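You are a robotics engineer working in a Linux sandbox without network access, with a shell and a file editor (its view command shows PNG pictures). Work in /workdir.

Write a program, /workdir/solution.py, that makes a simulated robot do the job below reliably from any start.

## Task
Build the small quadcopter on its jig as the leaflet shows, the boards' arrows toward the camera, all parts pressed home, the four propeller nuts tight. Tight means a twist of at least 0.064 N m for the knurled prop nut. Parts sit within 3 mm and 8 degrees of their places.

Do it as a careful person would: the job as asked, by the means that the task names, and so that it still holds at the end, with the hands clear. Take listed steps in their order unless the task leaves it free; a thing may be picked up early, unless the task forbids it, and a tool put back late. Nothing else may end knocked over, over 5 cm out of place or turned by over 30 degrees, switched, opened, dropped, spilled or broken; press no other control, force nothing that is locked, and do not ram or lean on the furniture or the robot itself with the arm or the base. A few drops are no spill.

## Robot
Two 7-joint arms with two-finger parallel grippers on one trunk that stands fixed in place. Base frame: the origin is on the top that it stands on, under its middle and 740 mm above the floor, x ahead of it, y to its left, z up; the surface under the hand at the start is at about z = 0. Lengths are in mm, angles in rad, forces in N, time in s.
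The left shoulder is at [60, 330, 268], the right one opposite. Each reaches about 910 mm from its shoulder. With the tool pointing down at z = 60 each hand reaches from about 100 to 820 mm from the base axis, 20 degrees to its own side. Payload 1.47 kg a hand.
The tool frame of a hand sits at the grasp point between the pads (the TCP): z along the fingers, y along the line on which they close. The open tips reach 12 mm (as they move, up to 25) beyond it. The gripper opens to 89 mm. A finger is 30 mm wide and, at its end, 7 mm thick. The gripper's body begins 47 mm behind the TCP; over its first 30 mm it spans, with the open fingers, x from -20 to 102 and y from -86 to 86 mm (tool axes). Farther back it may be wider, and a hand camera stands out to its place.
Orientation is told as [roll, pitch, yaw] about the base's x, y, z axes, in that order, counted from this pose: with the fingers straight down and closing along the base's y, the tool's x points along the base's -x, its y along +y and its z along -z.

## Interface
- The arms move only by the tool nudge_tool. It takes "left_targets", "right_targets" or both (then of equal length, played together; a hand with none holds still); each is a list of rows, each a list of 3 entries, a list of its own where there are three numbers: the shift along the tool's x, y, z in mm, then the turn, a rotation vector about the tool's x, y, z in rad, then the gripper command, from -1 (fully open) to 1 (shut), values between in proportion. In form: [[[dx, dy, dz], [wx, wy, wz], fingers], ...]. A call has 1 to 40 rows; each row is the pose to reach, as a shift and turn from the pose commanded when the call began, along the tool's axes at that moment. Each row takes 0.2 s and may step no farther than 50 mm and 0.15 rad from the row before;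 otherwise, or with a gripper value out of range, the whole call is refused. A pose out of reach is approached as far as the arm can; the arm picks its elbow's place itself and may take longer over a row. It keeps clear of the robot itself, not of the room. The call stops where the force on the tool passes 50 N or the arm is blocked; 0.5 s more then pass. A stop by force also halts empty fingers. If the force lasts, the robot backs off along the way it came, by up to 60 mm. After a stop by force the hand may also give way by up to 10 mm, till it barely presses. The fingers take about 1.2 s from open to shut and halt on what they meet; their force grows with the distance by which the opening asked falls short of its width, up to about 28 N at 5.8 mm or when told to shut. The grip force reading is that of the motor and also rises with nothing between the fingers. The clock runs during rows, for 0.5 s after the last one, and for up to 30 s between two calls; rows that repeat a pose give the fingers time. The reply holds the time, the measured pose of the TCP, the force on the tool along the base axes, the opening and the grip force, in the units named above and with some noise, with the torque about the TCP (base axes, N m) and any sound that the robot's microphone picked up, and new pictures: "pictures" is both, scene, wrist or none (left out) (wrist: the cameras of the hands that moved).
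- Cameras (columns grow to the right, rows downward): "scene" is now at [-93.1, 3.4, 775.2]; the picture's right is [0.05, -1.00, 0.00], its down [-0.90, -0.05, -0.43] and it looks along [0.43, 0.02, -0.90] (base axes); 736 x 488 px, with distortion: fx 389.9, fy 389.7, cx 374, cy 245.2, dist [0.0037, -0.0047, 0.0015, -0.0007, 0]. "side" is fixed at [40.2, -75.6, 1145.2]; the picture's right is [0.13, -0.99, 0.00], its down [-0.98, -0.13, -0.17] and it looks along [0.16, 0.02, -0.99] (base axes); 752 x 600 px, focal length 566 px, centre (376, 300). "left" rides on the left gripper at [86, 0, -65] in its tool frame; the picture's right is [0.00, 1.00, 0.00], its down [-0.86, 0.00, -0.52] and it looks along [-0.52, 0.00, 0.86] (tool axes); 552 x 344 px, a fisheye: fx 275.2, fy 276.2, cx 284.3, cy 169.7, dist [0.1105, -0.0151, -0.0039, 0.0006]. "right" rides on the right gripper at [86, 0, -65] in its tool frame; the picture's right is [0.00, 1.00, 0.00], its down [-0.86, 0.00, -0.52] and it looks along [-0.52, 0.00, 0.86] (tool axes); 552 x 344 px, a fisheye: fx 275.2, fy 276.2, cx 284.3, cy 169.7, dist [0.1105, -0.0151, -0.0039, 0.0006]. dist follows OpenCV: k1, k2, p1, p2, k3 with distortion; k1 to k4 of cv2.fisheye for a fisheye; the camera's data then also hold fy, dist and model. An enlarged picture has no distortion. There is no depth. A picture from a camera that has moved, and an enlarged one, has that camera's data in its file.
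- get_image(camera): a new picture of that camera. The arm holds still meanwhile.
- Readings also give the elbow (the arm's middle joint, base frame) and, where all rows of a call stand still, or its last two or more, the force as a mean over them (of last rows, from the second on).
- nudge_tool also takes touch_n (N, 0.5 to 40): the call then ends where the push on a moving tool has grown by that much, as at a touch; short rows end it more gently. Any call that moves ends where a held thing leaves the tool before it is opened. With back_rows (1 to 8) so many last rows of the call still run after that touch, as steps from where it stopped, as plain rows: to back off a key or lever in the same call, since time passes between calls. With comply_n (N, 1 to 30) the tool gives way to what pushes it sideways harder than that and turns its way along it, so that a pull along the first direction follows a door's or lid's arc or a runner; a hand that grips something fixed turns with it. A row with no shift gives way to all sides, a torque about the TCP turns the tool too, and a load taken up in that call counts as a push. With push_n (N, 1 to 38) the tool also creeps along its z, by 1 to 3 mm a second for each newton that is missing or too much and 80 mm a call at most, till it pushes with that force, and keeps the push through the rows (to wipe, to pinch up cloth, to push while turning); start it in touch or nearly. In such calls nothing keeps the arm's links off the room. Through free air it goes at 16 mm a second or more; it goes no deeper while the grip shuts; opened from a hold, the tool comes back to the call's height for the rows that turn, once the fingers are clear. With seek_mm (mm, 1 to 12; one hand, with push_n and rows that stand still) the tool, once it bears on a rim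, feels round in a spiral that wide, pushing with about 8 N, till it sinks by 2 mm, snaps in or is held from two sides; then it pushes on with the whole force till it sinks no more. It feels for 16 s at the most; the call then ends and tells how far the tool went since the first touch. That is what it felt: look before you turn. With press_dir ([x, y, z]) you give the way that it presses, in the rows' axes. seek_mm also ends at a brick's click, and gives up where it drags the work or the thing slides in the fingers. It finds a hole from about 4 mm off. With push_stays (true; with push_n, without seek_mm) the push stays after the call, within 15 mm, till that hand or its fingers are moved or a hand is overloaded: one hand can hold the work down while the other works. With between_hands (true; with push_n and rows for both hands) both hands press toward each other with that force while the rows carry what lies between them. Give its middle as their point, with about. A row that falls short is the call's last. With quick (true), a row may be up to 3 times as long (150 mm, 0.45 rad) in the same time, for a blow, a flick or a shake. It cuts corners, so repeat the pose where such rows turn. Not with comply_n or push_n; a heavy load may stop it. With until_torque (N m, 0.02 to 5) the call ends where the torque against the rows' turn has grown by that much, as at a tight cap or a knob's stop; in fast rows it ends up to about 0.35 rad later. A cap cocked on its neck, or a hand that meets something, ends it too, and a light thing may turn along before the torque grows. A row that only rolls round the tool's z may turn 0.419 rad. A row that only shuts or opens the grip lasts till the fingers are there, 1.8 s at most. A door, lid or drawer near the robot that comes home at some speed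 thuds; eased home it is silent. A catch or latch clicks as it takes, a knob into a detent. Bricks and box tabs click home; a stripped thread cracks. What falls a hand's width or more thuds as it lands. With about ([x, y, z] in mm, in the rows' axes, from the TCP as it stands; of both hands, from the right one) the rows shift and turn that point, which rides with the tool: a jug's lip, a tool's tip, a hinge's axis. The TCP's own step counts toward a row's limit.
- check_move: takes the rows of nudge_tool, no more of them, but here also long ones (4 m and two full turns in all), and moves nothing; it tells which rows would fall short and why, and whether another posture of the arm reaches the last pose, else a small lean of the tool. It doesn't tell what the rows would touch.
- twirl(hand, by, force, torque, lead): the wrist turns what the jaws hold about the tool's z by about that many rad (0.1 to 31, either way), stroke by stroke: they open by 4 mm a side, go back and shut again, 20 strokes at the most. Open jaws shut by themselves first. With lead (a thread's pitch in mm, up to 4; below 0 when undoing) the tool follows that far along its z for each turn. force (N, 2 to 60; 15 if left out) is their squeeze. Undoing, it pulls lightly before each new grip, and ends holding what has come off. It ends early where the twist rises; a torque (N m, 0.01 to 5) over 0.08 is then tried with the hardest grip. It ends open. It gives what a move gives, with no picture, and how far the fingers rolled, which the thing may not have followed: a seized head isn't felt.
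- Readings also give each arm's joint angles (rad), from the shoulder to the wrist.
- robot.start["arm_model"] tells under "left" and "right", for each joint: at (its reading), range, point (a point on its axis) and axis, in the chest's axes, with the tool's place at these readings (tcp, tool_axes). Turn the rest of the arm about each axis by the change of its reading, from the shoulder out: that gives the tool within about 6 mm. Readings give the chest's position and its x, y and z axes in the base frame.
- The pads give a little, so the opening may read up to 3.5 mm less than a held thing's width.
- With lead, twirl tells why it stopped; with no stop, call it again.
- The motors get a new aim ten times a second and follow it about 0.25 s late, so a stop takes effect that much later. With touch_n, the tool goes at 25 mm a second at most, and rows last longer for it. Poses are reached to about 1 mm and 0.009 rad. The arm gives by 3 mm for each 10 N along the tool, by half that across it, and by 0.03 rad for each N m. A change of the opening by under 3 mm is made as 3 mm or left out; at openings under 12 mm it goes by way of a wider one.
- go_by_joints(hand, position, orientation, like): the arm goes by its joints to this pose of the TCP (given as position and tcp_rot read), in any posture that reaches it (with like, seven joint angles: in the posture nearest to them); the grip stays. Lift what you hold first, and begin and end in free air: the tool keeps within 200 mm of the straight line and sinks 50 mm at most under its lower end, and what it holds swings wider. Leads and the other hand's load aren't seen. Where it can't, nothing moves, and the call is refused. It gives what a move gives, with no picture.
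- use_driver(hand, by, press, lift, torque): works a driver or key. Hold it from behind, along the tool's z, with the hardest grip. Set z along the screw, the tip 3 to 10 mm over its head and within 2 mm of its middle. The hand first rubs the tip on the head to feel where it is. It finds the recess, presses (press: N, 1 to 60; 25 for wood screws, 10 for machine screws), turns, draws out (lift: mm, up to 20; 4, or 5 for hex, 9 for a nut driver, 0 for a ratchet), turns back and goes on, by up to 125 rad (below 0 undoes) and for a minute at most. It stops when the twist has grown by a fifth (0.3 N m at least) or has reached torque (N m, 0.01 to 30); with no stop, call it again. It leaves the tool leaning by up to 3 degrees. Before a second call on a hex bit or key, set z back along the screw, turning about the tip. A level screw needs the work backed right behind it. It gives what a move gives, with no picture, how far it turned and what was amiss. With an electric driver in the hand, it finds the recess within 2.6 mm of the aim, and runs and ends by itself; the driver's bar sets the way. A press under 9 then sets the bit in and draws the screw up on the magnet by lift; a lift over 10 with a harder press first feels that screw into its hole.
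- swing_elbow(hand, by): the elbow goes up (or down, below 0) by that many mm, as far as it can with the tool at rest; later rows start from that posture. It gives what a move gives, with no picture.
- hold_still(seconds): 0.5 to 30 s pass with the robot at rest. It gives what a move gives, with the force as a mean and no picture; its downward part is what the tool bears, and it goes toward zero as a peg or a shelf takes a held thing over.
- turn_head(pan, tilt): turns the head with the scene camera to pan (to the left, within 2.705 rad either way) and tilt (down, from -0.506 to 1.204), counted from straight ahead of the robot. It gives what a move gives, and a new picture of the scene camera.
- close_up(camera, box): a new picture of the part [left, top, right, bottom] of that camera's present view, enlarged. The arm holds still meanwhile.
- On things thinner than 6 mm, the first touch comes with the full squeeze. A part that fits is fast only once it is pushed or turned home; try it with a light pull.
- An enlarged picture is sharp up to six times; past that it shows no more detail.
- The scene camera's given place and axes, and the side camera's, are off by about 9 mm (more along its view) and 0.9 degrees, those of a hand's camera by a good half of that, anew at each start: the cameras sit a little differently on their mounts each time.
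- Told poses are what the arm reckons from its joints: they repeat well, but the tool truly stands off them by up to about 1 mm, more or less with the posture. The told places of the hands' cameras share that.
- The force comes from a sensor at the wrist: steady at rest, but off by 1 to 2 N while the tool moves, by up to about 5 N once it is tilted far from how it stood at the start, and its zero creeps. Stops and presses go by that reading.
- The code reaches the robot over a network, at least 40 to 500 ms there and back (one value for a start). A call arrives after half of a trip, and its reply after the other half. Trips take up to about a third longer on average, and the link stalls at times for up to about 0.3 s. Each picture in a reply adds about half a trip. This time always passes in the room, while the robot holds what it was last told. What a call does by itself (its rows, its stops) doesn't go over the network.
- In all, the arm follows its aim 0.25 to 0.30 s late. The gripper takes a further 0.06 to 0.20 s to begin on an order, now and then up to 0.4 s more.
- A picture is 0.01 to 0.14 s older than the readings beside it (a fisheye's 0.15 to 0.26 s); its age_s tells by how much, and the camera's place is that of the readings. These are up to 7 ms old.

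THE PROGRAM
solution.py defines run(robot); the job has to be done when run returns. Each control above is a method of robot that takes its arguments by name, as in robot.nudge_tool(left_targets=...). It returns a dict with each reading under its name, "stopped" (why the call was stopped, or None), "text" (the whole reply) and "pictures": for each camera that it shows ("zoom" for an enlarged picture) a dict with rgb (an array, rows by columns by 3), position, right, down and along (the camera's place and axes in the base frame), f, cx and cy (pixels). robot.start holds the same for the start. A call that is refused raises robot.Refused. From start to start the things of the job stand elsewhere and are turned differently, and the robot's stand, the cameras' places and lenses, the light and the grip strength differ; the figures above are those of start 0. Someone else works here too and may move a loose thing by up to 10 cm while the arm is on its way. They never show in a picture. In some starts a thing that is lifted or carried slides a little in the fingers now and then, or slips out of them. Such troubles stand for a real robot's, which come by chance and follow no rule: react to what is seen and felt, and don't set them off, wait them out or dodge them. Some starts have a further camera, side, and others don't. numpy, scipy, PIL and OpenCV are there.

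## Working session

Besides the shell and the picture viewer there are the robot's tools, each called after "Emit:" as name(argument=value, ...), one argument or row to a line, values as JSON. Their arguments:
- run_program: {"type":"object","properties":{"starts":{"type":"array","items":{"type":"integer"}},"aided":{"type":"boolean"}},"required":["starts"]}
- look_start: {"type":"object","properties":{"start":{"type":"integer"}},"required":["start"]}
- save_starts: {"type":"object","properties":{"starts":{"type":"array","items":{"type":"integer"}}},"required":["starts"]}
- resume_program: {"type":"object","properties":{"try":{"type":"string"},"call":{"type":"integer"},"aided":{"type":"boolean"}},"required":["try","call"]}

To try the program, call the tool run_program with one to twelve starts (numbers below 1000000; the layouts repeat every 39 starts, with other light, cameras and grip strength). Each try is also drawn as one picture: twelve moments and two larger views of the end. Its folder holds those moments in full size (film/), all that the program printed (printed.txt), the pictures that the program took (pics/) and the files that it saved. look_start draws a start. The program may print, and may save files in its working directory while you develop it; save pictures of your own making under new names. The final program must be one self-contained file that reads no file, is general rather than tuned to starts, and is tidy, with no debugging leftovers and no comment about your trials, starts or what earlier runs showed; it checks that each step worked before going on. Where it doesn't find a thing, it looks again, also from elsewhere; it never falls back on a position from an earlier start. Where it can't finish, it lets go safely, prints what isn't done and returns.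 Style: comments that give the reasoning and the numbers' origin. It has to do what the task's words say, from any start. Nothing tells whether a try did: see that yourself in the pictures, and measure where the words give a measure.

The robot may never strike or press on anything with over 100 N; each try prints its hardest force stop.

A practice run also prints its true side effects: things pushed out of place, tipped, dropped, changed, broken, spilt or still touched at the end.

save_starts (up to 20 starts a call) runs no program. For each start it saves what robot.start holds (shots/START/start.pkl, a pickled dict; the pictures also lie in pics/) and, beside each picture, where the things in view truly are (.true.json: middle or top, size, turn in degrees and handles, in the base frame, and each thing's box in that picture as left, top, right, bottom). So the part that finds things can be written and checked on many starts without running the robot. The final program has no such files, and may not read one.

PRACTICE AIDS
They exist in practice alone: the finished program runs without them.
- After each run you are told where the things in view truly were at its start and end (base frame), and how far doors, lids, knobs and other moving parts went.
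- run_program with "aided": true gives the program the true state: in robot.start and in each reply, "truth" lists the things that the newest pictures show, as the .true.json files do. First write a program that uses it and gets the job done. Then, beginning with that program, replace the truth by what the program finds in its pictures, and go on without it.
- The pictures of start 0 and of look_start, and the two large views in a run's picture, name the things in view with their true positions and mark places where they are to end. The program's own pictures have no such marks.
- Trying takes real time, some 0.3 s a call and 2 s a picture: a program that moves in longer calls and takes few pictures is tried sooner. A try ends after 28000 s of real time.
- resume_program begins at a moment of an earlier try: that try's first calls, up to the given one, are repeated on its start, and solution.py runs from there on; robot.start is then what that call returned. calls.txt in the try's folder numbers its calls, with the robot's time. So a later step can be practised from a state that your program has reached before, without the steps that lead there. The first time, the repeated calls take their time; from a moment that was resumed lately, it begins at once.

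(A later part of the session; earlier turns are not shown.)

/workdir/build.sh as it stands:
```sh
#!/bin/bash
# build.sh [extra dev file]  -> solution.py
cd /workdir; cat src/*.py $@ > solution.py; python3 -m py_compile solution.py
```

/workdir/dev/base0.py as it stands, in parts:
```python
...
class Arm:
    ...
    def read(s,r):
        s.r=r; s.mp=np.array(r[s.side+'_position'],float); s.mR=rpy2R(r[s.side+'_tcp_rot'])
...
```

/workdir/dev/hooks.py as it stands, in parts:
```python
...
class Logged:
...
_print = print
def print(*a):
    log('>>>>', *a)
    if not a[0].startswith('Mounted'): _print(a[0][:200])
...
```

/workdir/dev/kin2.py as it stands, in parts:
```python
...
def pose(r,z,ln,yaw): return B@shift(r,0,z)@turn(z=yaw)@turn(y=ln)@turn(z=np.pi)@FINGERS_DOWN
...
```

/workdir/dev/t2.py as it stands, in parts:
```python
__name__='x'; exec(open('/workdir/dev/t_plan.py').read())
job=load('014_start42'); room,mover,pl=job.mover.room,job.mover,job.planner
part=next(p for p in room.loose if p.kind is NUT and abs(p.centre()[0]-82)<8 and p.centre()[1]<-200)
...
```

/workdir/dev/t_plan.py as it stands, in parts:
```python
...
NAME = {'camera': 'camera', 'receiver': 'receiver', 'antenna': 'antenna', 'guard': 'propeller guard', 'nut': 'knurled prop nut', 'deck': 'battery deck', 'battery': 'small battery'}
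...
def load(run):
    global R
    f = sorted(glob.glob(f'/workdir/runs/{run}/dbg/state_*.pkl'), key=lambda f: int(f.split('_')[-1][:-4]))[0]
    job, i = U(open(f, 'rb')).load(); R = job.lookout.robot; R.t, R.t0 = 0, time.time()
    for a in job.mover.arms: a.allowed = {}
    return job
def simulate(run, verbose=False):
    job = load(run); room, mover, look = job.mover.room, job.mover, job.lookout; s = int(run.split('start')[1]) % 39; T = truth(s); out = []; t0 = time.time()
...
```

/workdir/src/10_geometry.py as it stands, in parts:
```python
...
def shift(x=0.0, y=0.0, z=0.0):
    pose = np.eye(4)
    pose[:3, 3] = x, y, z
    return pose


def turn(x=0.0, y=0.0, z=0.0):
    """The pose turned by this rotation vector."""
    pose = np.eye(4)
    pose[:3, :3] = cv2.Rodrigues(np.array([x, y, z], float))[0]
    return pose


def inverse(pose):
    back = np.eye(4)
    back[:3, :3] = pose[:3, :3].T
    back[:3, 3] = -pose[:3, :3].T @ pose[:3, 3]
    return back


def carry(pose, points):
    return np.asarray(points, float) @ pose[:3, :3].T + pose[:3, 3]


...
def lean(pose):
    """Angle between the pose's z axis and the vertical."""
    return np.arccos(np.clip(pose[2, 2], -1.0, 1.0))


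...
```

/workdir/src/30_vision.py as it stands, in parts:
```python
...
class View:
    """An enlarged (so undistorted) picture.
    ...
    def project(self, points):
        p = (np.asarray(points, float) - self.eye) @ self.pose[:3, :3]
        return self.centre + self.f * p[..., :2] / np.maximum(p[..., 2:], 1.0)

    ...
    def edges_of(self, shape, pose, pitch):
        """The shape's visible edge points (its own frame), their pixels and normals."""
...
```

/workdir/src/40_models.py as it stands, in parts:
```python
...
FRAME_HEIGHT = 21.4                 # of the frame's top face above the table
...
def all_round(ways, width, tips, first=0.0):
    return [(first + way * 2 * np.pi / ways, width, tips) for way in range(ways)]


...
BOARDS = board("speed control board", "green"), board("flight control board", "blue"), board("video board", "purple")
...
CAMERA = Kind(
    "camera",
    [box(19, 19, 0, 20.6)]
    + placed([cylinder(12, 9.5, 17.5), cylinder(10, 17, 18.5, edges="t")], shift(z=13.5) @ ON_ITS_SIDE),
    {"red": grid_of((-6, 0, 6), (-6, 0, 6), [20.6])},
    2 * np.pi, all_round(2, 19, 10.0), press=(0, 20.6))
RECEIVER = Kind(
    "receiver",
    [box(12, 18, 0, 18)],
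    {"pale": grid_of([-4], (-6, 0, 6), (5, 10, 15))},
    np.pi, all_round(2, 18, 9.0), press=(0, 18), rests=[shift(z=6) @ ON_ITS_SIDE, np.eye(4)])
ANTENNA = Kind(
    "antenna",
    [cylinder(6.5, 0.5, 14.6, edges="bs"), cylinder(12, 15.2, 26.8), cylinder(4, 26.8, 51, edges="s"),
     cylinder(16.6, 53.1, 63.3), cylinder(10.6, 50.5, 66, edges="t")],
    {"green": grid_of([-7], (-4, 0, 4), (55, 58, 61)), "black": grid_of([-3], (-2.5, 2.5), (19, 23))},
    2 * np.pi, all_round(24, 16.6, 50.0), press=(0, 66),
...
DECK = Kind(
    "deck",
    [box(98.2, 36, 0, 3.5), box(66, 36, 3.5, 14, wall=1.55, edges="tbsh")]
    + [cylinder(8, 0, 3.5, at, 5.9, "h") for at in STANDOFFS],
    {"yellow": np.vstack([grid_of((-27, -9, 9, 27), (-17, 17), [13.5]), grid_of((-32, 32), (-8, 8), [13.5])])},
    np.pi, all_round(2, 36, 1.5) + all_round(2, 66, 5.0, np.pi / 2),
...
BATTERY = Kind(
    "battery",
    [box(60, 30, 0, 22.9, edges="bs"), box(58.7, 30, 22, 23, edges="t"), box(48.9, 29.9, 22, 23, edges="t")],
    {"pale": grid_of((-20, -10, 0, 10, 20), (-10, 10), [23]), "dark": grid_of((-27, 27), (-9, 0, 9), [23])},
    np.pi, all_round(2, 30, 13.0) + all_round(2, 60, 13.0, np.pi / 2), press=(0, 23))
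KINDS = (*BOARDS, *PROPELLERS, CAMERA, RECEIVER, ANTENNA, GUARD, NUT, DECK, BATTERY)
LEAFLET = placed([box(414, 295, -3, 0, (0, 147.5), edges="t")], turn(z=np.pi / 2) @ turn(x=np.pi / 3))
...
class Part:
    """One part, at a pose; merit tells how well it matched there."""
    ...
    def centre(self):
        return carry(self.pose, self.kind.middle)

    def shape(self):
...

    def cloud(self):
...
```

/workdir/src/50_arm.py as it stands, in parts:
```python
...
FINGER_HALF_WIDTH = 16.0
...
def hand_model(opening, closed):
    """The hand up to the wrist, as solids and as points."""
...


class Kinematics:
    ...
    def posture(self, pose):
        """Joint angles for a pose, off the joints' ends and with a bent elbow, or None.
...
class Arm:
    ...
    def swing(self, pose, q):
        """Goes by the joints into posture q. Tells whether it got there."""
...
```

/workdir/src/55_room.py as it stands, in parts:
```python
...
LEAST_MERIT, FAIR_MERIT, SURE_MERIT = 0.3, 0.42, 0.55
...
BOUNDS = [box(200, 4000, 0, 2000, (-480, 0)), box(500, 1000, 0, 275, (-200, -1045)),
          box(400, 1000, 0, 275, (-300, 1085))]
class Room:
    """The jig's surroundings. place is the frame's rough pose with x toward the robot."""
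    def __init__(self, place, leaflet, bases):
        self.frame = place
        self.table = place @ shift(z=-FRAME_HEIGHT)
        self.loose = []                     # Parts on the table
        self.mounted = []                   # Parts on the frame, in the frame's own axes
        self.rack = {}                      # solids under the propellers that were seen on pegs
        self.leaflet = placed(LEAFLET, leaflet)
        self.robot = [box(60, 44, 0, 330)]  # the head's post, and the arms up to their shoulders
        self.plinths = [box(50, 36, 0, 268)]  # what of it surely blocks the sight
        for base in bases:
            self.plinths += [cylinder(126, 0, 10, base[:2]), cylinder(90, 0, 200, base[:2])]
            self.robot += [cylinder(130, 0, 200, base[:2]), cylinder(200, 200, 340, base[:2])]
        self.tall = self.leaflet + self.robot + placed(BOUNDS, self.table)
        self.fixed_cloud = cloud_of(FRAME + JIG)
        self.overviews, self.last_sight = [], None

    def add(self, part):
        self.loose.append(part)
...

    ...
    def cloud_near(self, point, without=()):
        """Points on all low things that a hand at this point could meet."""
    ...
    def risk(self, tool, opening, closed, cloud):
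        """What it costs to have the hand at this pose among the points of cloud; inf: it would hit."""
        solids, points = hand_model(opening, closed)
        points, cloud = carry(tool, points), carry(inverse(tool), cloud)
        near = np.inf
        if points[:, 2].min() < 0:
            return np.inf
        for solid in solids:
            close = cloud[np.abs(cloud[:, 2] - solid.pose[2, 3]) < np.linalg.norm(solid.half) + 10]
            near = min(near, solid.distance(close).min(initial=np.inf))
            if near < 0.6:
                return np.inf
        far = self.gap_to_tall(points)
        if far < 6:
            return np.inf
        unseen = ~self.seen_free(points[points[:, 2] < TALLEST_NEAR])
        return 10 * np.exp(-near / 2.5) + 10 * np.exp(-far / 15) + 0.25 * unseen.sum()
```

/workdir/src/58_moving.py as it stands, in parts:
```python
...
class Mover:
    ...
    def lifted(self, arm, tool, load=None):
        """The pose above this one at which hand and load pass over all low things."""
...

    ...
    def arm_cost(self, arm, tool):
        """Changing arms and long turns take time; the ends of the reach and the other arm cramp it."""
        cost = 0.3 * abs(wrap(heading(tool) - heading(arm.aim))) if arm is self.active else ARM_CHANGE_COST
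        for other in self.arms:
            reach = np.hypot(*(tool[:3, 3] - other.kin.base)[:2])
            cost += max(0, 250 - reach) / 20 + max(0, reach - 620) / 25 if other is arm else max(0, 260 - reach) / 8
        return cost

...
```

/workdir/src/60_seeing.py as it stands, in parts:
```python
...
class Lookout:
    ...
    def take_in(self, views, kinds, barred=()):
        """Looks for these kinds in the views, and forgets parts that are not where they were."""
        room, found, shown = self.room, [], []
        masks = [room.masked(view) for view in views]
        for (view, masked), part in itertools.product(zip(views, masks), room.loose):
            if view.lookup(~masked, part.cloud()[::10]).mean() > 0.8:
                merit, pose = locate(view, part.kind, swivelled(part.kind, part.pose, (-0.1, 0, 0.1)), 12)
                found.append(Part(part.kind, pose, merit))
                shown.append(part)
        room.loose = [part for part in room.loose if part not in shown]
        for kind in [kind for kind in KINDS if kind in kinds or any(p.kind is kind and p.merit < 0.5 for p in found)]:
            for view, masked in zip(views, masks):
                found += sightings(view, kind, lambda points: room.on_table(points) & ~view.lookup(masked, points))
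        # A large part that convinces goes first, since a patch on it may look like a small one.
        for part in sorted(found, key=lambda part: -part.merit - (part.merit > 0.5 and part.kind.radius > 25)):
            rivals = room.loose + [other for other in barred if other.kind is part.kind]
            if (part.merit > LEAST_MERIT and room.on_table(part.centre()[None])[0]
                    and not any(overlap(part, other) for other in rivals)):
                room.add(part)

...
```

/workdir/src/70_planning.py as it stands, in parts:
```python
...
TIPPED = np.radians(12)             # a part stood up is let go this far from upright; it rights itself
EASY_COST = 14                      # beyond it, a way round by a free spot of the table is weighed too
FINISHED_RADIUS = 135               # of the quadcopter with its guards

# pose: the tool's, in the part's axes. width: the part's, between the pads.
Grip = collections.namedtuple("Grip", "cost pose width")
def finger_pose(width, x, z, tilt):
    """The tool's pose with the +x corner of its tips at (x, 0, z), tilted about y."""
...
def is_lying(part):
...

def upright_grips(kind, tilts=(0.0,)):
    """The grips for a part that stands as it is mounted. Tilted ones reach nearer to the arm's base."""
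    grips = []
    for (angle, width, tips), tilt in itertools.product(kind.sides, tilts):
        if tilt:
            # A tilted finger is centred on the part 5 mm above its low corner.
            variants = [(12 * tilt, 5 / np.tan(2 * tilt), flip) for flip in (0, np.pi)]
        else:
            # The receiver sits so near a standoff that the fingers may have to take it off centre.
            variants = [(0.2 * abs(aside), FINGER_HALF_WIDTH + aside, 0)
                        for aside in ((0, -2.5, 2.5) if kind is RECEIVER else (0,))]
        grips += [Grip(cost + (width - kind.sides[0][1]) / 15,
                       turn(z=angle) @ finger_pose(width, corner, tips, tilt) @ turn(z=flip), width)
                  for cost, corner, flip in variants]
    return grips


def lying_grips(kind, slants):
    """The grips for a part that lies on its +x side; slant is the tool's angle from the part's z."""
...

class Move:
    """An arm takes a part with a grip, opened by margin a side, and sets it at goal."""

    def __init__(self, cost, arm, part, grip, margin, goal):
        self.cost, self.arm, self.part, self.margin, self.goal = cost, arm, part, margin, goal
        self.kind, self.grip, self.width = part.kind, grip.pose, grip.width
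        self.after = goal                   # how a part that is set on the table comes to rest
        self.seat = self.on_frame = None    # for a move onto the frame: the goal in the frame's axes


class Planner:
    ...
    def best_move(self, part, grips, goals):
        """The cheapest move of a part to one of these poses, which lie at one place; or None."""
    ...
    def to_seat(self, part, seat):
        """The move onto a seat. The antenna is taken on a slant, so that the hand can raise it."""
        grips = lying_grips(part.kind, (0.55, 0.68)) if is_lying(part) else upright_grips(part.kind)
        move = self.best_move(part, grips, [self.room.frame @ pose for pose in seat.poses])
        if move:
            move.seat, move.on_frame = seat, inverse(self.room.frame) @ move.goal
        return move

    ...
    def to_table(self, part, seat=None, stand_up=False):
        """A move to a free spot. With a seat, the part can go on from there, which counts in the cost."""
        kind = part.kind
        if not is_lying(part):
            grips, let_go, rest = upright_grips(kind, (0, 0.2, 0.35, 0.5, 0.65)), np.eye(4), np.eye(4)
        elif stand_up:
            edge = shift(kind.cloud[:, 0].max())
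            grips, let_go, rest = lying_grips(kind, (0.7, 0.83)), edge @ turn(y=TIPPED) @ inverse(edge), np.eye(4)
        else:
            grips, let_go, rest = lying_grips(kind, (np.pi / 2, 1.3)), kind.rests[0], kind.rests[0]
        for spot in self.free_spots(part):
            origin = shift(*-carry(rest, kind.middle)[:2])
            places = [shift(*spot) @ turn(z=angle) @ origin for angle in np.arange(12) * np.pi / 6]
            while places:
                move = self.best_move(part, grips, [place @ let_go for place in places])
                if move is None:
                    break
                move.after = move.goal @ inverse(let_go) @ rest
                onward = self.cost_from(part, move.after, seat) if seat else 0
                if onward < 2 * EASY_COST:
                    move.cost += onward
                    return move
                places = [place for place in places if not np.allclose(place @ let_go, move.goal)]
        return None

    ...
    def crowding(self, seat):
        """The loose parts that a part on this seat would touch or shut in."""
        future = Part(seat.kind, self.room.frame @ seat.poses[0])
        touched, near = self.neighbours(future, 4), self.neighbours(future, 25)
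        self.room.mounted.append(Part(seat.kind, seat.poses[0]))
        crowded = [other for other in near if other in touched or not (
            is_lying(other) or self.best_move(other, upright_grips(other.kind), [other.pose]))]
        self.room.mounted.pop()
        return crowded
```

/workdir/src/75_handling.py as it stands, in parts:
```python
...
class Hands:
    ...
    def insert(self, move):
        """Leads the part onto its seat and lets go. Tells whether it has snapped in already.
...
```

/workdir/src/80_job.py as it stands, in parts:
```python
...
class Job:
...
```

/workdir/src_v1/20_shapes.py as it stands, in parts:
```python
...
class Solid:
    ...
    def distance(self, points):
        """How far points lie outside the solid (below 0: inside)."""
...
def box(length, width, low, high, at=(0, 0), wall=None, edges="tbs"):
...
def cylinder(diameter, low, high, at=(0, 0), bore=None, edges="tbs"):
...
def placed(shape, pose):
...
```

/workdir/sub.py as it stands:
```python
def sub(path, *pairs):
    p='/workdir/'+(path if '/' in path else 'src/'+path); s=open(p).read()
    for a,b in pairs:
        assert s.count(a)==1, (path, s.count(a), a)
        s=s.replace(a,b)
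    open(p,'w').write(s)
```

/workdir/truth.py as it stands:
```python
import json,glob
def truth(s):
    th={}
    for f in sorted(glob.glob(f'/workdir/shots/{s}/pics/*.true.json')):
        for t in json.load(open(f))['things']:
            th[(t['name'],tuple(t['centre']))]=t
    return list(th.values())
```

View /workdir/v/a.png

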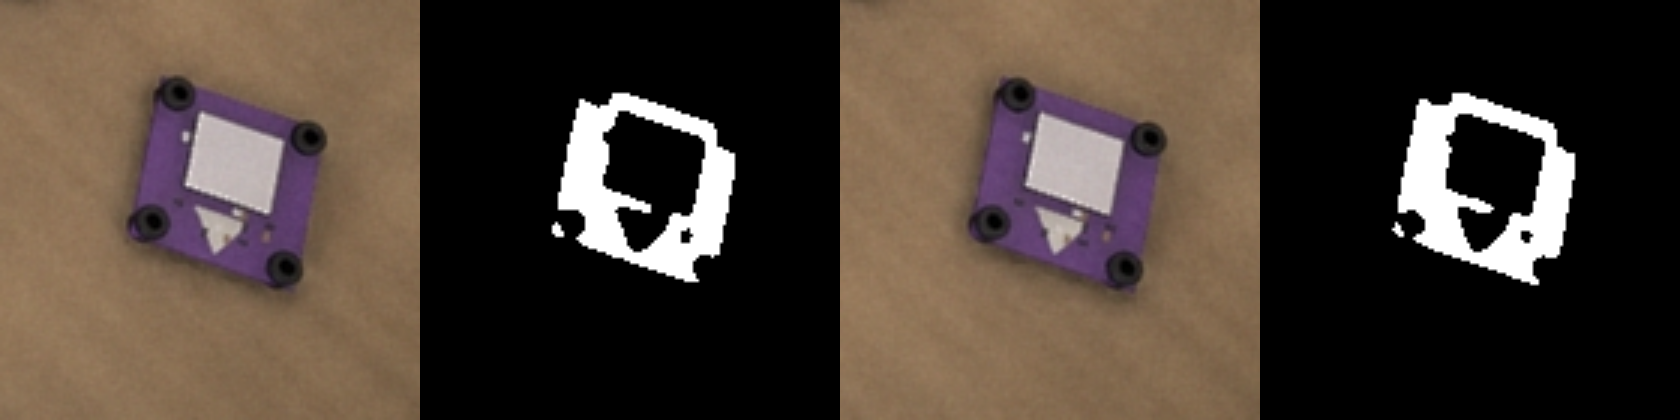

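```bash
cd /workdir; cat > dev/t3.py <<'E'
__name__='x'; exec(open('/workdir/dev/t_plan.py').read())
import json
def loadpic(f):
    p=json.load(open(f[:-4]+'.json')); p['rgb']=cv2.imread(f)[...,::-1].copy(); return p
ims=[]
for run in ('014_start42','014_start40'):
    job=load(run); C=job.lookout.scene_correction
    for base in [a.kin.base for a in job.mover.arms]+[np.zeros(3)]:
        best=None
        for f in sorted(glob.glob(f'/workdir/runs/{run}/pics/*zoom.png'))[1:10]:
            v=View(loadpic(f),C); px=v.project(base+[0,0,50]); m=min(*px,*(v.size-px))
            if best is None or m>best[0]: best=(m,v,px)
        m,v,px=best; im=np.clip(v.rgb*1.3,0,255).astype(np.uint8)
        sh=[cylinder(126,0,10,base[:2]),cylinder(100,10,150,base[:2],edges='s'),cylinder(100,10,50,base[:2],edges='t'),cylinder(100,10,100,base[:2],edges='t')] if base.any() else [box(60,44,0,330),cylinder(100,0,10)]
        for s in sh:
            for u,w in v.edges_of([s],np.eye(4),4.0)[1]: cv2.circle(im,(int(u),int(w)),1,(0,255,255),-1)
        c=np.zeros((560,740,3),np.uint8); c[:im.shape[0],:im.shape[1]]=im[:560,:740]; ims.append(c)
cv2.imwrite('/workdir/v/a.png',np.vstack([np.hstack(ims[:3]),np.hstack(ims[3:])])[...,::-1])
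E
python3 dev/t3.py
```

```text
(no output)
```

View /workdir/v/a.png

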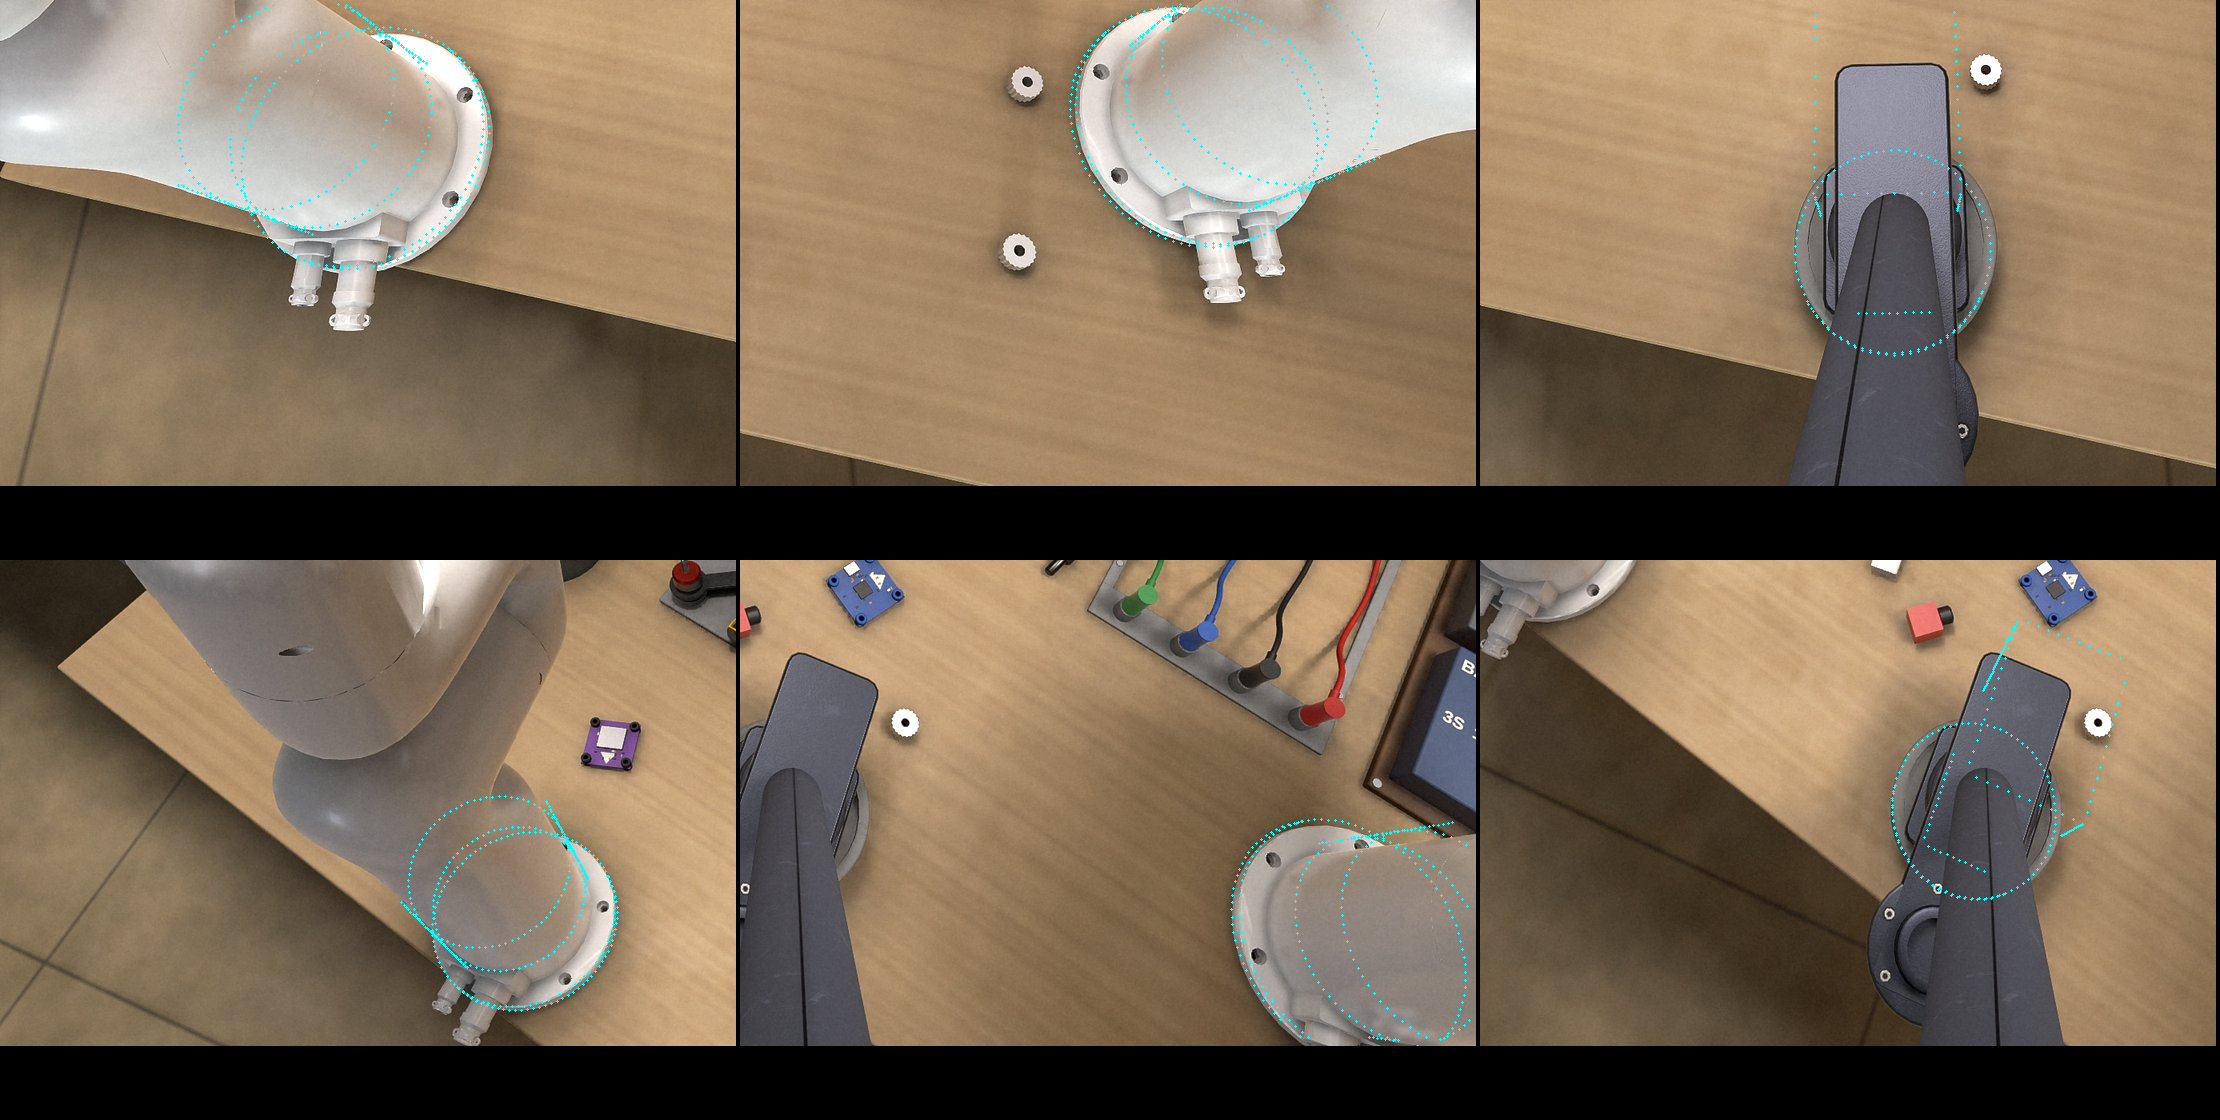

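```bash
cd /workdir; cat > /tmp/e1.py <<'E'
import sys,re; sys.path.insert(0,'/workdir')
from sub import sub
sub('55_room.py',
('''        self.robot = [box(60, 44, 0, 330)]  # the head's post, and the arms up to their shoulders
        self.plinths = [box(50, 36, 0, 268)]  # what of it surely blocks the sight
        for base in bases:
            self.plinths += [cylinder(126, 0, 10, base[:2]), cylinder(90, 0, 200, base[:2])]
            self.robot += [cylinder(130, 0, 200, base[:2]), cylinder(200, 200, 340, base[:2])]
''','''        # The head's post, and each arm's flange, column and plugs; above them the shoulders swing.
        self.plinths = [cylinder(106, 0, 10), cylinder(66, 0, 268), box(50, 36, 0, 290)]
        for x, y, _ in bases:
            self.plinths += [cylinder(128, 0, 10, (x, y)), cylinder(100, 0, 160, (x, y)), box(60, 60, 0, 55, (x - 75, y))]
        self.robot = self.plinths + [box(60, 44, 250, 330)]
        for x, y, _ in bases:
            self.robot += [cylinder(130, 150, 200, (x, y)), cylinder(200, 200, 340, (x, y))]
'''))
sub('60_seeing.py',
('''        for part in sorted(found, key=lambda part: -part.merit - (part.merit > 0.5 and part.kind.radius > 25)):
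''','''        for part in sorted(found, key=lambda part: -part.merit - (part.merit > FAIR_MERIT and part.kind.radius > 25)):
'''))
E
python3 /tmp/e1.py; python3 - <<'E'
s=open('/workdir/dev/t_plan.py').read()
s=s.replace("""    return job
""","""    room = job.mover.room; fresh = Room(room.table @ shift(z=FRAME_HEIGHT), np.eye(4), [a.kin.base for a in job.mover.arms])
    room.robot, room.plinths = fresh.robot, fresh.plinths; room.tall = room.leaflet + room.robot + placed(BOUNDS, room.table)
    def seen_free(points):
        free = Room.seen_free(room, points)
        if sys._getframe(1).f_code.co_name == 'risk':
            loc = carry(inverse(room.table), points); free |= (loc[:, 0] > -215) & (loc[:, 1] < 440)
        return free
    room.seen_free = seen_free
    return job
""")
open('/workdir/dev/t_plan.py','w').write(s)
E
export OMP_NUM_THREADS=1 OPENBLAS_NUM_THREADS=1; (python3 dev/t_plan.py 014_start39 014_start40 014_start41 014_start42 > /tmp/p1.txt 2>&1 &  python3 dev/t_plan.py 014_start44 014_start45 014_start46 013_start12 > /tmp/p2.txt 2>&1; wait); cat /tmp/p1.txt /tmp/p2.txt | grep -v MISSED
```

```text
    spee:l15 flig:r29[63,-219]t0.5>flig:r7 vide:r13[179,-185]t0.2>vide:r6 rece:r6>rece:r5 came:r4 ante:r21[416,-434]t0.3>ante:r3 guar:r5 guar:l7 guar:l4 batt:l0[391,-122]t0.0>guar:l9[174,170]t0.2>guar:l3 teal:l9 oran:l8 teal:r11 oran:r7 nut:r2 nut:r3 nut:r3 nut:r16[114,-197]t0.4>nut:r4 deck:l17[574,240]t0.2>deck:l5 batt:l4 22s
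    spee:l7 flig:l7 vide:l17[205,337]t0.4>vide:l7 rece:l7>rece:l5 came:l7 ante:l20 guar:l3 guar:l3 - - teal:l8 oran:l8 teal:l8 oran:l8 nut:l8[77,-55]t0.2>nut:l2 nut:l2 nut:l2 nut:l2 deck:l3 batt:l5 9s
    spee:l6 flig:l10 vide:l7 rece:l7>rece:l7>rece:l5 came:l16 nut:r21[168,-222]t0.6>ante:l21 guar:l3 guar:l3 guar:l9[192,189]t0.2>guar:l3 - teal:l10 oran:l8 teal:r11 oran:r8 nut:r2 nut:r4 nut:r9[133,-162]t0.2>nut:r2 nut:r16[192,-364]t0.5>nut:r2 deck:r3 batt:r5 27s
    spee:l16 flig:r12 vide:r7 rece:r7>rece:r5 came:r13[157,-198]t0.2>came:r4 ante:r6[250,-162]t0.1>ante:r4 guar:r4 guar:l7 guar:l6 guar:l8[211,201]t0.2>guar:l3 teal:l8 oran:l8 teal:l9 oran:l11 nut:l7 nut:r17[175,-249]t0.4>nut:r3 nut:r15[-5,-225]t0.4>nut:r3 nut:r23[82,-242]t0.5>nut:r3 deck:l5 batt:l4 24s
    ante:l9[332,-108]t0.3>spee:l12 flig:l7 vide:l8 rece:l9>rece:l6 came:l5 ante:l1 guar:l3 guar:l3 - - teal:l8 oran:l8 teal:l8 oran:l8 nut:l5 nut:l2 nut:l2 nut:l9[201,222]t0.2>nut:l2 deck:l13 batt:l4 17s
    spee:l12 flig:l7 vide:l18[179,275]t0.4>vide:l7 rece:r20>rece:r10>rece:r8 came:r6 ante:l6 guar:l3 guar:l3 - - teal:l8 oran:l8 teal:l8 oran:l8 nut:l2 nut:l3 nut:l6 nut:l5 deck:l8[626,492]t0.2>deck:l2 batt:l5 9s
    spee:l7 flig:l16 - rece:l8>rece:l5 came:l4 ante:l8 guar:l3 guar:l3 guar:l10[231,368]t0.2>guar:l3 - teal:l8 oran:l8 teal:l8 oran:l7 nut:l2 nut:l2 nut:l3 nut:l9[200,227]t0.2>nut:l2 deck:l8 batt:l8 23s
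    spee:r27[-4,-211]t0.4>spee:l10 NOPLANflig[25,-415,4]60 vide:l8 rece:l21>rece:l6>rece:l5 came:l3 ante:l24[199,-188]t0.1>ante:l11 guar:l3 guar:l3 guar:l3 guar:l6 teal:l10 oran:l8 teal:r11 oran:r8 nut:r14[195,-348]t0.4>nut:r2 nut:r17[159,-275]t0.5>nut:r2 nut:r21[157,-348]t0.5>nut:r2 - deck:r6 batt:r6 31s
```

```bash
cd /workdir; cat > dev/t2.py <<'E'
__name__='x'; exec(open('/workdir/dev/t_plan.py').read())
job=load('013_start12'); room,mover,pl=job.mover.room,job.mover,job.planner
part=next(p for p in room.loose if p.kind is BOARDS[1]); _print(part.pose, [t for t in truth(12) if 'flight' in t['name']])
part.pose[:2,3]=23,-415
here=room.cloud_near(part.centre(),[part])
for g in upright_grips(part.kind,(0,.2,.35,.5,.65,.8)):
    tool=part.pose@g.pose
    pts=carry(tool,hand_model(g.width+5,g.width)[1]); a=mover.arms[1]
    gaps=[s.distance(pts).min() for s in room.tall]
    if min(gaps)>-15: _print(round(np.pi-lean(tool),2),tool[:3,2],tool[:3,0],round(min(gaps),1),np.argmin(gaps),round(room.risk(tool,g.width+5,g.width,here),1),a.kin.posture(tool),a.kin.posture(mover.lifted(a,tool)))
E
python3 dev/t2.py; python3 - <<'E'
import sys; sys.path.insert(0,'/workdir')
from truth import truth
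import numpy as np
for s in range(39):
    o=[]
    for t in truth(s):
        c=np.array(t['centre'][:2]); d=[np.linalg.norm(c-b) for b in ([60,330],[60,-330],[0,0])]
        if min(d[:2])<135 or d[2]<105 or c[0]<30: o.append(f"{t['name'].split()[-1] if 'board' not in t['name'] else t['name'].split()[0]}{c.astype(int).tolist()} d{int(min(d))} yaw{t['yaw']:.0f}")
    if o: print(s,o)
E
```

```text
[[   0.99   -0.16    0.     24.88]
 [   0.16    0.99    0.   -415.07]
 [   0.      0.      1.     -0.  ]
 [   0.      0.      0.      1.  ]] [{'name': 'flight control board', 'centre': [23.0, -415.0, 5.0], 'size': [38.0, 38.0, 9.0], 'yaw': 11.0, 'tilt': 0, 'foot_top_z': [0.0, 9.0]}]
0.35 [ 0.34  0.05 -0.94] [0.93 0.15 0.34] -9.0 14 inf None [-2.46 -1.3   0.    3.14  0.17  1.61 -2.64]
0.35 [ 0.34  0.05 -0.94] [-0.93 -0.15 -0.34] -9.0 14 inf None [-2.46 -1.3   0.    3.14  0.17  1.61  0.51]
0.5 [ 0.47  0.07 -0.88] [0.87 0.14 0.48] -3.9 13 inf None [-2.55 -1.02  0.    3.06  0.2   1.56 -2.76]
0.5 [ 0.47  0.07 -0.88] [-0.87 -0.14 -0.48] -0.0 7 inf None [-2.55 -1.02  0.    3.06  0.2   1.56  0.38]
0.65 [ 0.6   0.09 -0.8 ] [0.79 0.12 0.61] -2.3 13 inf None [-2.61 -0.76  0.    2.99  0.22  1.53 -2.85]
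0.65 [ 0.6   0.09 -0.8 ] [-0.79 -0.12 -0.61] -0.1 7 inf [-2.56 -0.31  0.    3.08  0.3   1.    0.18] [-2.61 -0.76  0.    2.99  0.22  1.53  0.29]
0.8 [ 0.71  0.11 -0.7 ] [0.69 0.11 0.72] -1.0 9 inf None None
0.8 [ 0.71  0.11 -0.7 ] [-0.69 -0.11 -0.72] -1.0 9 inf [-2.62 -0.09  0.    2.96  0.3   1.06  0.11] [-2.66 -0.52  0.    2.9   0.23  1.54  0.22]
0.35 [-0.05  0.34 -0.94] [ 0.15 -0.93 -0.34] -1.2 13 inf None [-1.71 -1.18  0.    3.1  -0.1   1.56 -0.28]
0.5 [-0.07  0.47 -0.88] [ 0.14 -0.87 -0.48] 2.3 7 inf [-1.7  -0.48  0.    3.15 -0.16  0.96 -0.16] [-1.66 -0.9   0.    3.01 -0.12  1.52 -0.21]
0.65 [-0.09  0.6  -0.8 ] [-0.12  0.79  0.61] -5.5 13 inf None None
0.65 [-0.09  0.6  -0.8 ] [ 0.12 -0.79 -0.61] 4.9 7 inf [-1.66 -0.24  0.    3.02 -0.17  1.01 -0.1 ] [-1.63 -0.65  0.    2.93 -0.13  1.51 -0.16]
0.8 [-0.11  0.71 -0.7 ] [-0.11  0.69  0.72] -0.4 13 inf None None
0.8 [-0.11  0.71 -0.7 ] [ 0.11 -0.69 -0.72] 6.3 7 inf [-1.62 -0.03  0.    2.89 -0.17  1.08 -0.07] [-1.6  -0.43  0.    2.84 -0.14  1.53 -0.13]
0 ['speed[58, -86] d103 yaw-132', 'flight[64, -219] d111 yaw56']
2 ['antenna[151, -259] d115 yaw-15']
3 ['nut[-4, -224] d123 yaw-97']
6 ['video[180, 274] d132 yaw-134']
12 ['speed[-6, -211] d136 yaw66', 'flight[23, -415] d92 yaw11', 'nut[144, -399] d108 yaw-23', 'nut[156, -348] d97 yaw39']
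14 ['flight[87, -30] d92 yaw-116']
17 ['video[145, 263] d108 yaw-116']
19 ['camera[146, -250] d117 yaw-11', 'nut[15, -207] d130 yaw-68']
22 ['nut[102, -245] d94 yaw-27']
23 ['flight[23, -90] d92 yaw-53']
24 ['video[127, 227] d122 yaw114']
28 ['flight[119, -244] d104 yaw-157', 'antenna[158, -240] d133 yaw174']
29 ['speed[-2, -217] d128 yaw-104']
30 ['video[75, -197] d133 yaw25', 'antenna[193, -334] d133 yaw61']
33 ['video[94, -38] d101 yaw15']
34 ['flight[45, 92] d102 yaw66', 'video[99, -27] d102 yaw71']
35 ['video[90, 51] d103 yaw-81']
36 ['speed[185, 306] d127 yaw24', 'receiver[70, 9] d70 yaw172']
```

```bash
cd /workdir; cat > /tmp/e1.py <<'E'
import sys,re; sys.path.insert(0,'/workdir')
from sub import sub
s=open('/workdir/src/70_planning.py').read()
a=s.index('def upright_grips('); b=s.index('class Move:')
s=s[:a]+'''def grips_as_it_lies(part, tilts=(0.0,)):
    """The grips from above. Tilted ones reach nearer to an arm's base or the head's post."""
    kind, foot, sides, grips = part.kind, np.eye(4), part.kind.sides, []
    if is_lying(part):
        # foot is the spot of the table under the part's middle, or under the antenna's head.
        foot = shift(kind.cloud[:, 0].max(), 0, ANTENNA_HEAD if kind is ANTENNA else kind.middle[2]) @ turn(y=-np.pi / 2)
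        sides = all_round(2 if kind is ANTENNA else 4, sides[0][1], 0.9)
    for (angle, width, tips), tilt in itertools.product(sides, tilts):
        if tilt:
            # A tilted finger is centred on the part 5 mm above its low corner.
            variants = [(12 * tilt, 5 / np.tan(2 * tilt), flip) for flip in (0, np.pi)]
        else:
            # The receiver sits so near a standoff that the fingers may have to take it off centre.
            variants = [(0.2 * abs(aside), FINGER_HALF_WIDTH + aside, 0)
                        for aside in ((0, -2.5, 2.5) if kind is RECEIVER else (0,))]
        grips += [Grip(cost + (width - sides[0][1]) / 15,
                       foot @ turn(z=angle) @ finger_pose(width, corner, tips, tilt) @ turn(z=flip), width)
                  for cost, corner, flip in variants]
    return grips


def raising_grips(kind, slants):
    """The grips that stand up a part lying on its +x side; slant is the tool's angle from the part's z."""
    grips, width = [], kind.sides[0][1]
    for slant, flip in itertools.product(slants, (0, np.pi)):
        depth = kind.cloud[:, 0].max() - 0.8
        if kind is ANTENNA:
            along = ANTENNA_HEAD - depth / np.tan(2 * slant)
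        else:
            # The tips' other corner has to clear the table when the part stands.
            along = (2 * FINGER_HALF_WIDTH * np.sin(slant - TIPPED) + 0.7) / np.cos(TIPPED)
        grips.append(Grip(5 * abs(slant - slants[0]), finger_pose(width, depth, along, -slant) @ turn(z=flip), width))
    return grips


'''+s[b:]
open('/workdir/src/70_planning.py','w').write(s)
sub('70_planning.py',
('''FINISHED_RADIUS = 135               # of the quadcopter with its guards
''','''FINISHED_RADIUS = 135               # of the quadcopter with its guards
ANTENNA_HEAD = 58.2                 # from the antenna's foot to the middle of its head, where it is taken
'''),
('grips = lying_grips(part.kind, (0.55, 0.68)) if is_lying(part) else upright_grips(part.kind)','grips = raising_grips(part.kind, (0.55, 0.68)) if is_lying(part) else grips_as_it_lies(part)'),
('''        if not is_lying(part):
            grips, let_go, rest = upright_grips(kind, (0, 0.2, 0.35, 0.5, 0.65)), np.eye(4), np.eye(4)
        elif stand_up:
            edge = shift(kind.cloud[:, 0].max())
            grips, let_go, rest = lying_grips(kind, (0.7, 0.83)), edge @ turn(y=TIPPED) @ inverse(edge), np.eye(4)
        else:
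            grips, let_go, rest = lying_grips(kind, (np.pi / 2, 1.3)), kind.rests[0], kind.rests[0]
''','''        if stand_up:
            edge = shift(kind.cloud[:, 0].max())
            grips, let_go, rest = raising_grips(kind, (0.7, 0.83)), edge @ turn(y=TIPPED) @ inverse(edge), np.eye(4)
        else:
            grips = grips_as_it_lies(part, (0, 0.2, 0.35, 0.5, 0.65))
            let_go = rest = kind.rests[0] if is_lying(part) else np.eye(4)
'''),
('''        crowded = [other for other in near if other in touched or not (
            is_lying(other) or self.best_move(other, upright_grips(other.kind), [other.pose]))]
''','''        crowded = [other for other in near
                   if other in touched or not self.best_move(other, grips_as_it_lies(other), [other.pose])]
'''))
sub('55_room.py',
('''        self.tall = self.leaflet + self.robot + placed(BOUNDS, self.table)
''','''        # The leaflet is only known from afar, so it counts as 5 mm nearer.
        self.tall = placed(LEAFLET, leaflet @ shift(5)) + self.robot + placed(BOUNDS, self.table)
'''),
('if far < 6:','if far < 2:'))
sub('58_moving.py',('max(0, 260 - reach) / 8','max(0, 260 - reach) / 14'))
E
python3 /tmp/e1.py; cat > dev/t2.py <<'E'
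__name__='x'; exec(open('/workdir/dev/t_plan.py').read())
for run in ('014_start39','014_start40','014_start41','014_start42','014_start44'):
    job=load(run); T=truth(int(run[-2:])%39)
    for t in T:
        if t['name'] in ('camera','antenna'):
            p=max((p for p in job.mover.room.loose if p.kind.name==t['name']),key=lambda p:p.merit); ax=p.pose[:3,2] if t['name']=='antenna' else p.pose[:3,0]
            _print(t['name'],t['yaw'],t['tilt'],round(np.degrees(np.arctan2(ax[1],ax[0]))),p.centre()-t['centre'])
E
python3 dev/t2.py
```

```text
camera 113.0 0 28 [ 1.24  0.7  -0.7 ]
antenna -65.0 74 42 [-0.64 -2.35  0.01]
camera 39.0 0 -55 [-1.36 -0.18 -0.7 ]
antenna 76.0 86 -28 [-1.66 -1.16 -0.08]
camera 78.0 0 -14 [ 1.38 -1.09 -0.7 ]
antenna -15.0 86 90 [ 0.91 -0.39 -0.08]
camera -75.0 0 -166 [ 0.75 -1.89 -0.7 ]
antenna -35.0 86 -138 [ 0.43 -1.06 -0.08]
camera -121.0 0 152 [-0.55  1.45 -0.7 ]
antenna 124.0 98 42 [-1.04 -0.81 -2.32]
```

```bash
cd /workdir; cat > dev/t_all.py <<'E'
__name__='x'; exec(open('/workdir/dev/t_plan.py').read())
F=pickle.load(open('/workdir/dev/frames.pkl','rb'))
class Stub:
    Refused=Exception
def load(run):
    global R
    s=int(run.split('start')[1]); st=Stub(); st.start=pickle.load(open(f'/workdir/shots/{s}/start.pkl','rb')); R=Logged(st); job=Job(R); f=F[s].copy()
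    for c in ((344.5,13.2),(393.7,263.5)):
        if np.linalg.norm(f[:2,3]-c)<35: f=shift(*c,21.4)@turn(z=np.radians(167.3))
    room=job.mover.room=job.lookout.room=Room(f,f@shift(-200,0,-21.4),[a.kin.base for a in job.mover.arms])
    room.seen_free=lambda p: np.ones(len(p),bool)
    rng=np.random.default_rng(s)
    for t in truth(s):
        k=next(k for k in KINDS if NAME.get(k.name,k.name)==t['name']); yaw=np.radians(t['yaw'])-np.pi/2*(k in (CAMERA,DECK,BATTERY))
        if k is ANTENNA:
            for _ in range(40):
                p=turn(z=rng.uniform(0,6.3))@k.rests[0]; p=Part(k,shift(*(np.array(t['centre'])-carry(p,k.middle))[:2])@p)
                if all(np.linalg.norm(carry(p.pose,[[0,0,0],[0,0,20],[0,0,45],[0,0,66]])[:,:2]-o['centre'][:2],axis=1).min()>max(o['size'][:2])*.5+6 for o in truth(s) if o is not t and o['name']!='antenna'): break
            room.add(p); continue
        p=turn(z=yaw)@k.rests[0]; room.add(Part(k,shift(*(np.array(t['centre'])-carry(p,k.middle))[:2])@p))
    job.planner=Planner(job.mover); return job
_p=_print
def _print(*a,**k):
    if a[0].startswith('x_'): _p(a[0][7:],end=' ')
    else: _p(' '.join(w for w in a[1].split() if 'NOPLAN' in w or '[' in w or w.count('>')>1 or max(map(int,__import__('re').findall(r':[lr](\d+)',w)),default=0)>16),flush=True)
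for s in sys.argv[1:]: simulate('x_start'+s)
E
export OMP_NUM_THREADS=1 OPENBLAS_NUM_THREADS=1; (python3 dev/t_all.py $(seq 0 19) > /tmp/p1.txt 2>&1 &  python3 dev/t_all.py $(seq 20 38) > /tmp/p2.txt 2>&1; wait); cat /tmp/p1.txt /tmp/p2.txt
```

```text
0 




















flig:r26[64,-219]t0.5>flig:r7 rece:l8>rece:l8>rece:l5 ante:r6[417,-432]t0.1>ante:r1 batt:l0[391,-121]t0.0>-
1 

















vide:l17[205,338]t0.4>vide:l7
2 


















nut:l20[168,-222]t0.6>ante:l10 guar:l12[206,401]t0.2>guar:l3
3 


















came:r12[156,-196]t0.2>came:r4 nut:l18[-4,-224]t0.4>nut:l2
4 




















spee:l20 flig:l20 rece:l7>rece:l5>rece:l5 ante:l1[295,-159]t0.1>ante:l0 guar:l9[256,329]t0.2>guar:l3 nut:l1[395,-117]t0.0>-
5 
















NOPLANspee[336,-125,4]100 nut:l9[202,222]t0.2>nut:l2
6 


















vide:l19[180,274]t0.4>vide:l7 rece:l11>rece:l6>rece:l5
7 

















guar:l14[232,367]t0.2>guar:l3
8 

















rece:l12>rece:l8>rece:l5
9 

















batt:l1[416,113]t0.0>-
10 

















batt:l0[415,129]t0.0>-
11 

















batt:l11[224,253]t0.2>batt:l4
12 





















spee:r25[-6,-211]t0.4>spee:r7 flig:r30[23,-415]t0.5>flig:r7 ante:r7[198,-187]t0.1>ante:r5 nut:r18[144,-399]t0.5>nut:r2 nut:r21[156,-348]t0.5>nut:r2
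13 

















came:l14[204,253]t0.2>came:l4
14 




















flig:l12[87,-30]t0.2>flig:l7 teal:l1[443,-24]t0.0>teal:l1[454,25]t0.0>oran:l1[432,-73]t0.0>NOPLANante[509,-22,7]100 nut:l10(21s)[203,255]t0.2>nut:l2
15 




















ante:l4[305,15]t0.1>spee:l7 vide:l14[195,237]t0.2>vide:l7 rece:l10>rece:l9>rece:l5 guar:l14[201,372]t0.4>guar:l3
16 


















rece:l16>rece:l5>rece:l5 guar:l10[166,471]t0.2>guar:l3
17 

















vide:l23[145,263]t0.5>vide:l7
18 





















rece:r12>rece:r8>rece:r7>rece:r6 came:r19[215,-367]t0.5>came:r5 ante:r1[421,-395]t0.1>ante:r1 guar:l15[214,361]t0.2>guar:l3
19 



















came:r19[146,-250]t0.4>came:r4 ante:r15[212,-216]t0.3>ante:r1 nut:l18[15,-207]t0.4>nut:l2
20 


















spee:l20[237,378]t0.2>spee:l7 nut:l10(20s)[119,176]t0.2>nut:l2
21 



















rece:l7>rece:l5>rece:l5 ante:l3[180,-98]t0.1>ante:l1 guar:l9[239,410]t0.2>guar:l3
22 


















spee:l18 rece:l6>rece:l6>rece:l5 nut:l25[102,-245]t0.4>nut:l2
23 

















flig:r14[23,-90]t0.2>flig:r6
24 



















spee:r19 vide:l25[127,227]t0.4>vide:l6 rece:l9>rece:l6>rece:l5 teal:l1[431,1]t0.0>teal:l1[436,51]t0.0>NOPLANante[505,-7,7]100
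25 


















oran:l2[463,46]t0.0>teal:l1[456,-3]t0.0>NOPLANante[392,24,7]100 guar:l10[212,249]t0.2>guar:l3
26 


















spee:r26 rece:r7>rece:r7>rece:r5 came:r12[525,-209]t0.2>came:r3 batt:l18
27 



















ante:l8[146,32]t0.4>vide:l7 rece:l8>rece:l6>rece:l5 guar:l10[219,378]t0.2>guar:l3
28 




















flig:l30[119,-244]t0.4>flig:l7 rece:l9>rece:l5>rece:l5 came:l20 ante:l21[158,-240]t0.6>ante:l1 guar:l11[216,361]t0.2>guar:l3
29 



















spee:l30[-2,-217]t0.4>spee:l6 flig:l21 ante:l4[302,-308]t0.1>ante:l1 guar:l11[227,321]t0.2>guar:l3
30 





















flig:l21 vide:l22[75,-197]t0.4>vide:l7 rece:l7>rece:l7>rece:l5 came:l19[156,-219]t0.4>came:l4 batt:l1[274,201]t0.0>guar:l11[221,361]t0.2>guar:l3
31 

















32 

















nut:l13[169,232]t0.4>nut:l2
33 



















flig:l20[146,-215]t0.2>flig:l7 rece:l5>rece:l5>rece:l5 came:r19 nut:l1[385,-13]t0.0>-
34 
















flig:r19 came:r17
35 


















vide:l16[90,51]t0.2>vide:l7 rece:l6>rece:l5>rece:l5
36 






















spee:l26[185,306]t0.4>spee:l7 ante:l6[260,-46]t0.4>flig:l7 vide:l14[154,199]t0.2>vide:l6 rece:l23>rece:l6>rece:l5 ante:l2[200,78]t0.1>ante:l1 oran:l1[425,119]t0.0>-
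37 

















spee:r25 vide:r25 guar:l10[167,467]t0.2>guar:l3
38 



















vide:l14[63,157]t0.2>vide:l6 rece:l6>rece:l5>rece:l5 guar:l11[223,302]t0.2>guar:l3
```

```bash
cd /workdir
./build.sh dev/hooks.py
```

```text
(no output)
```

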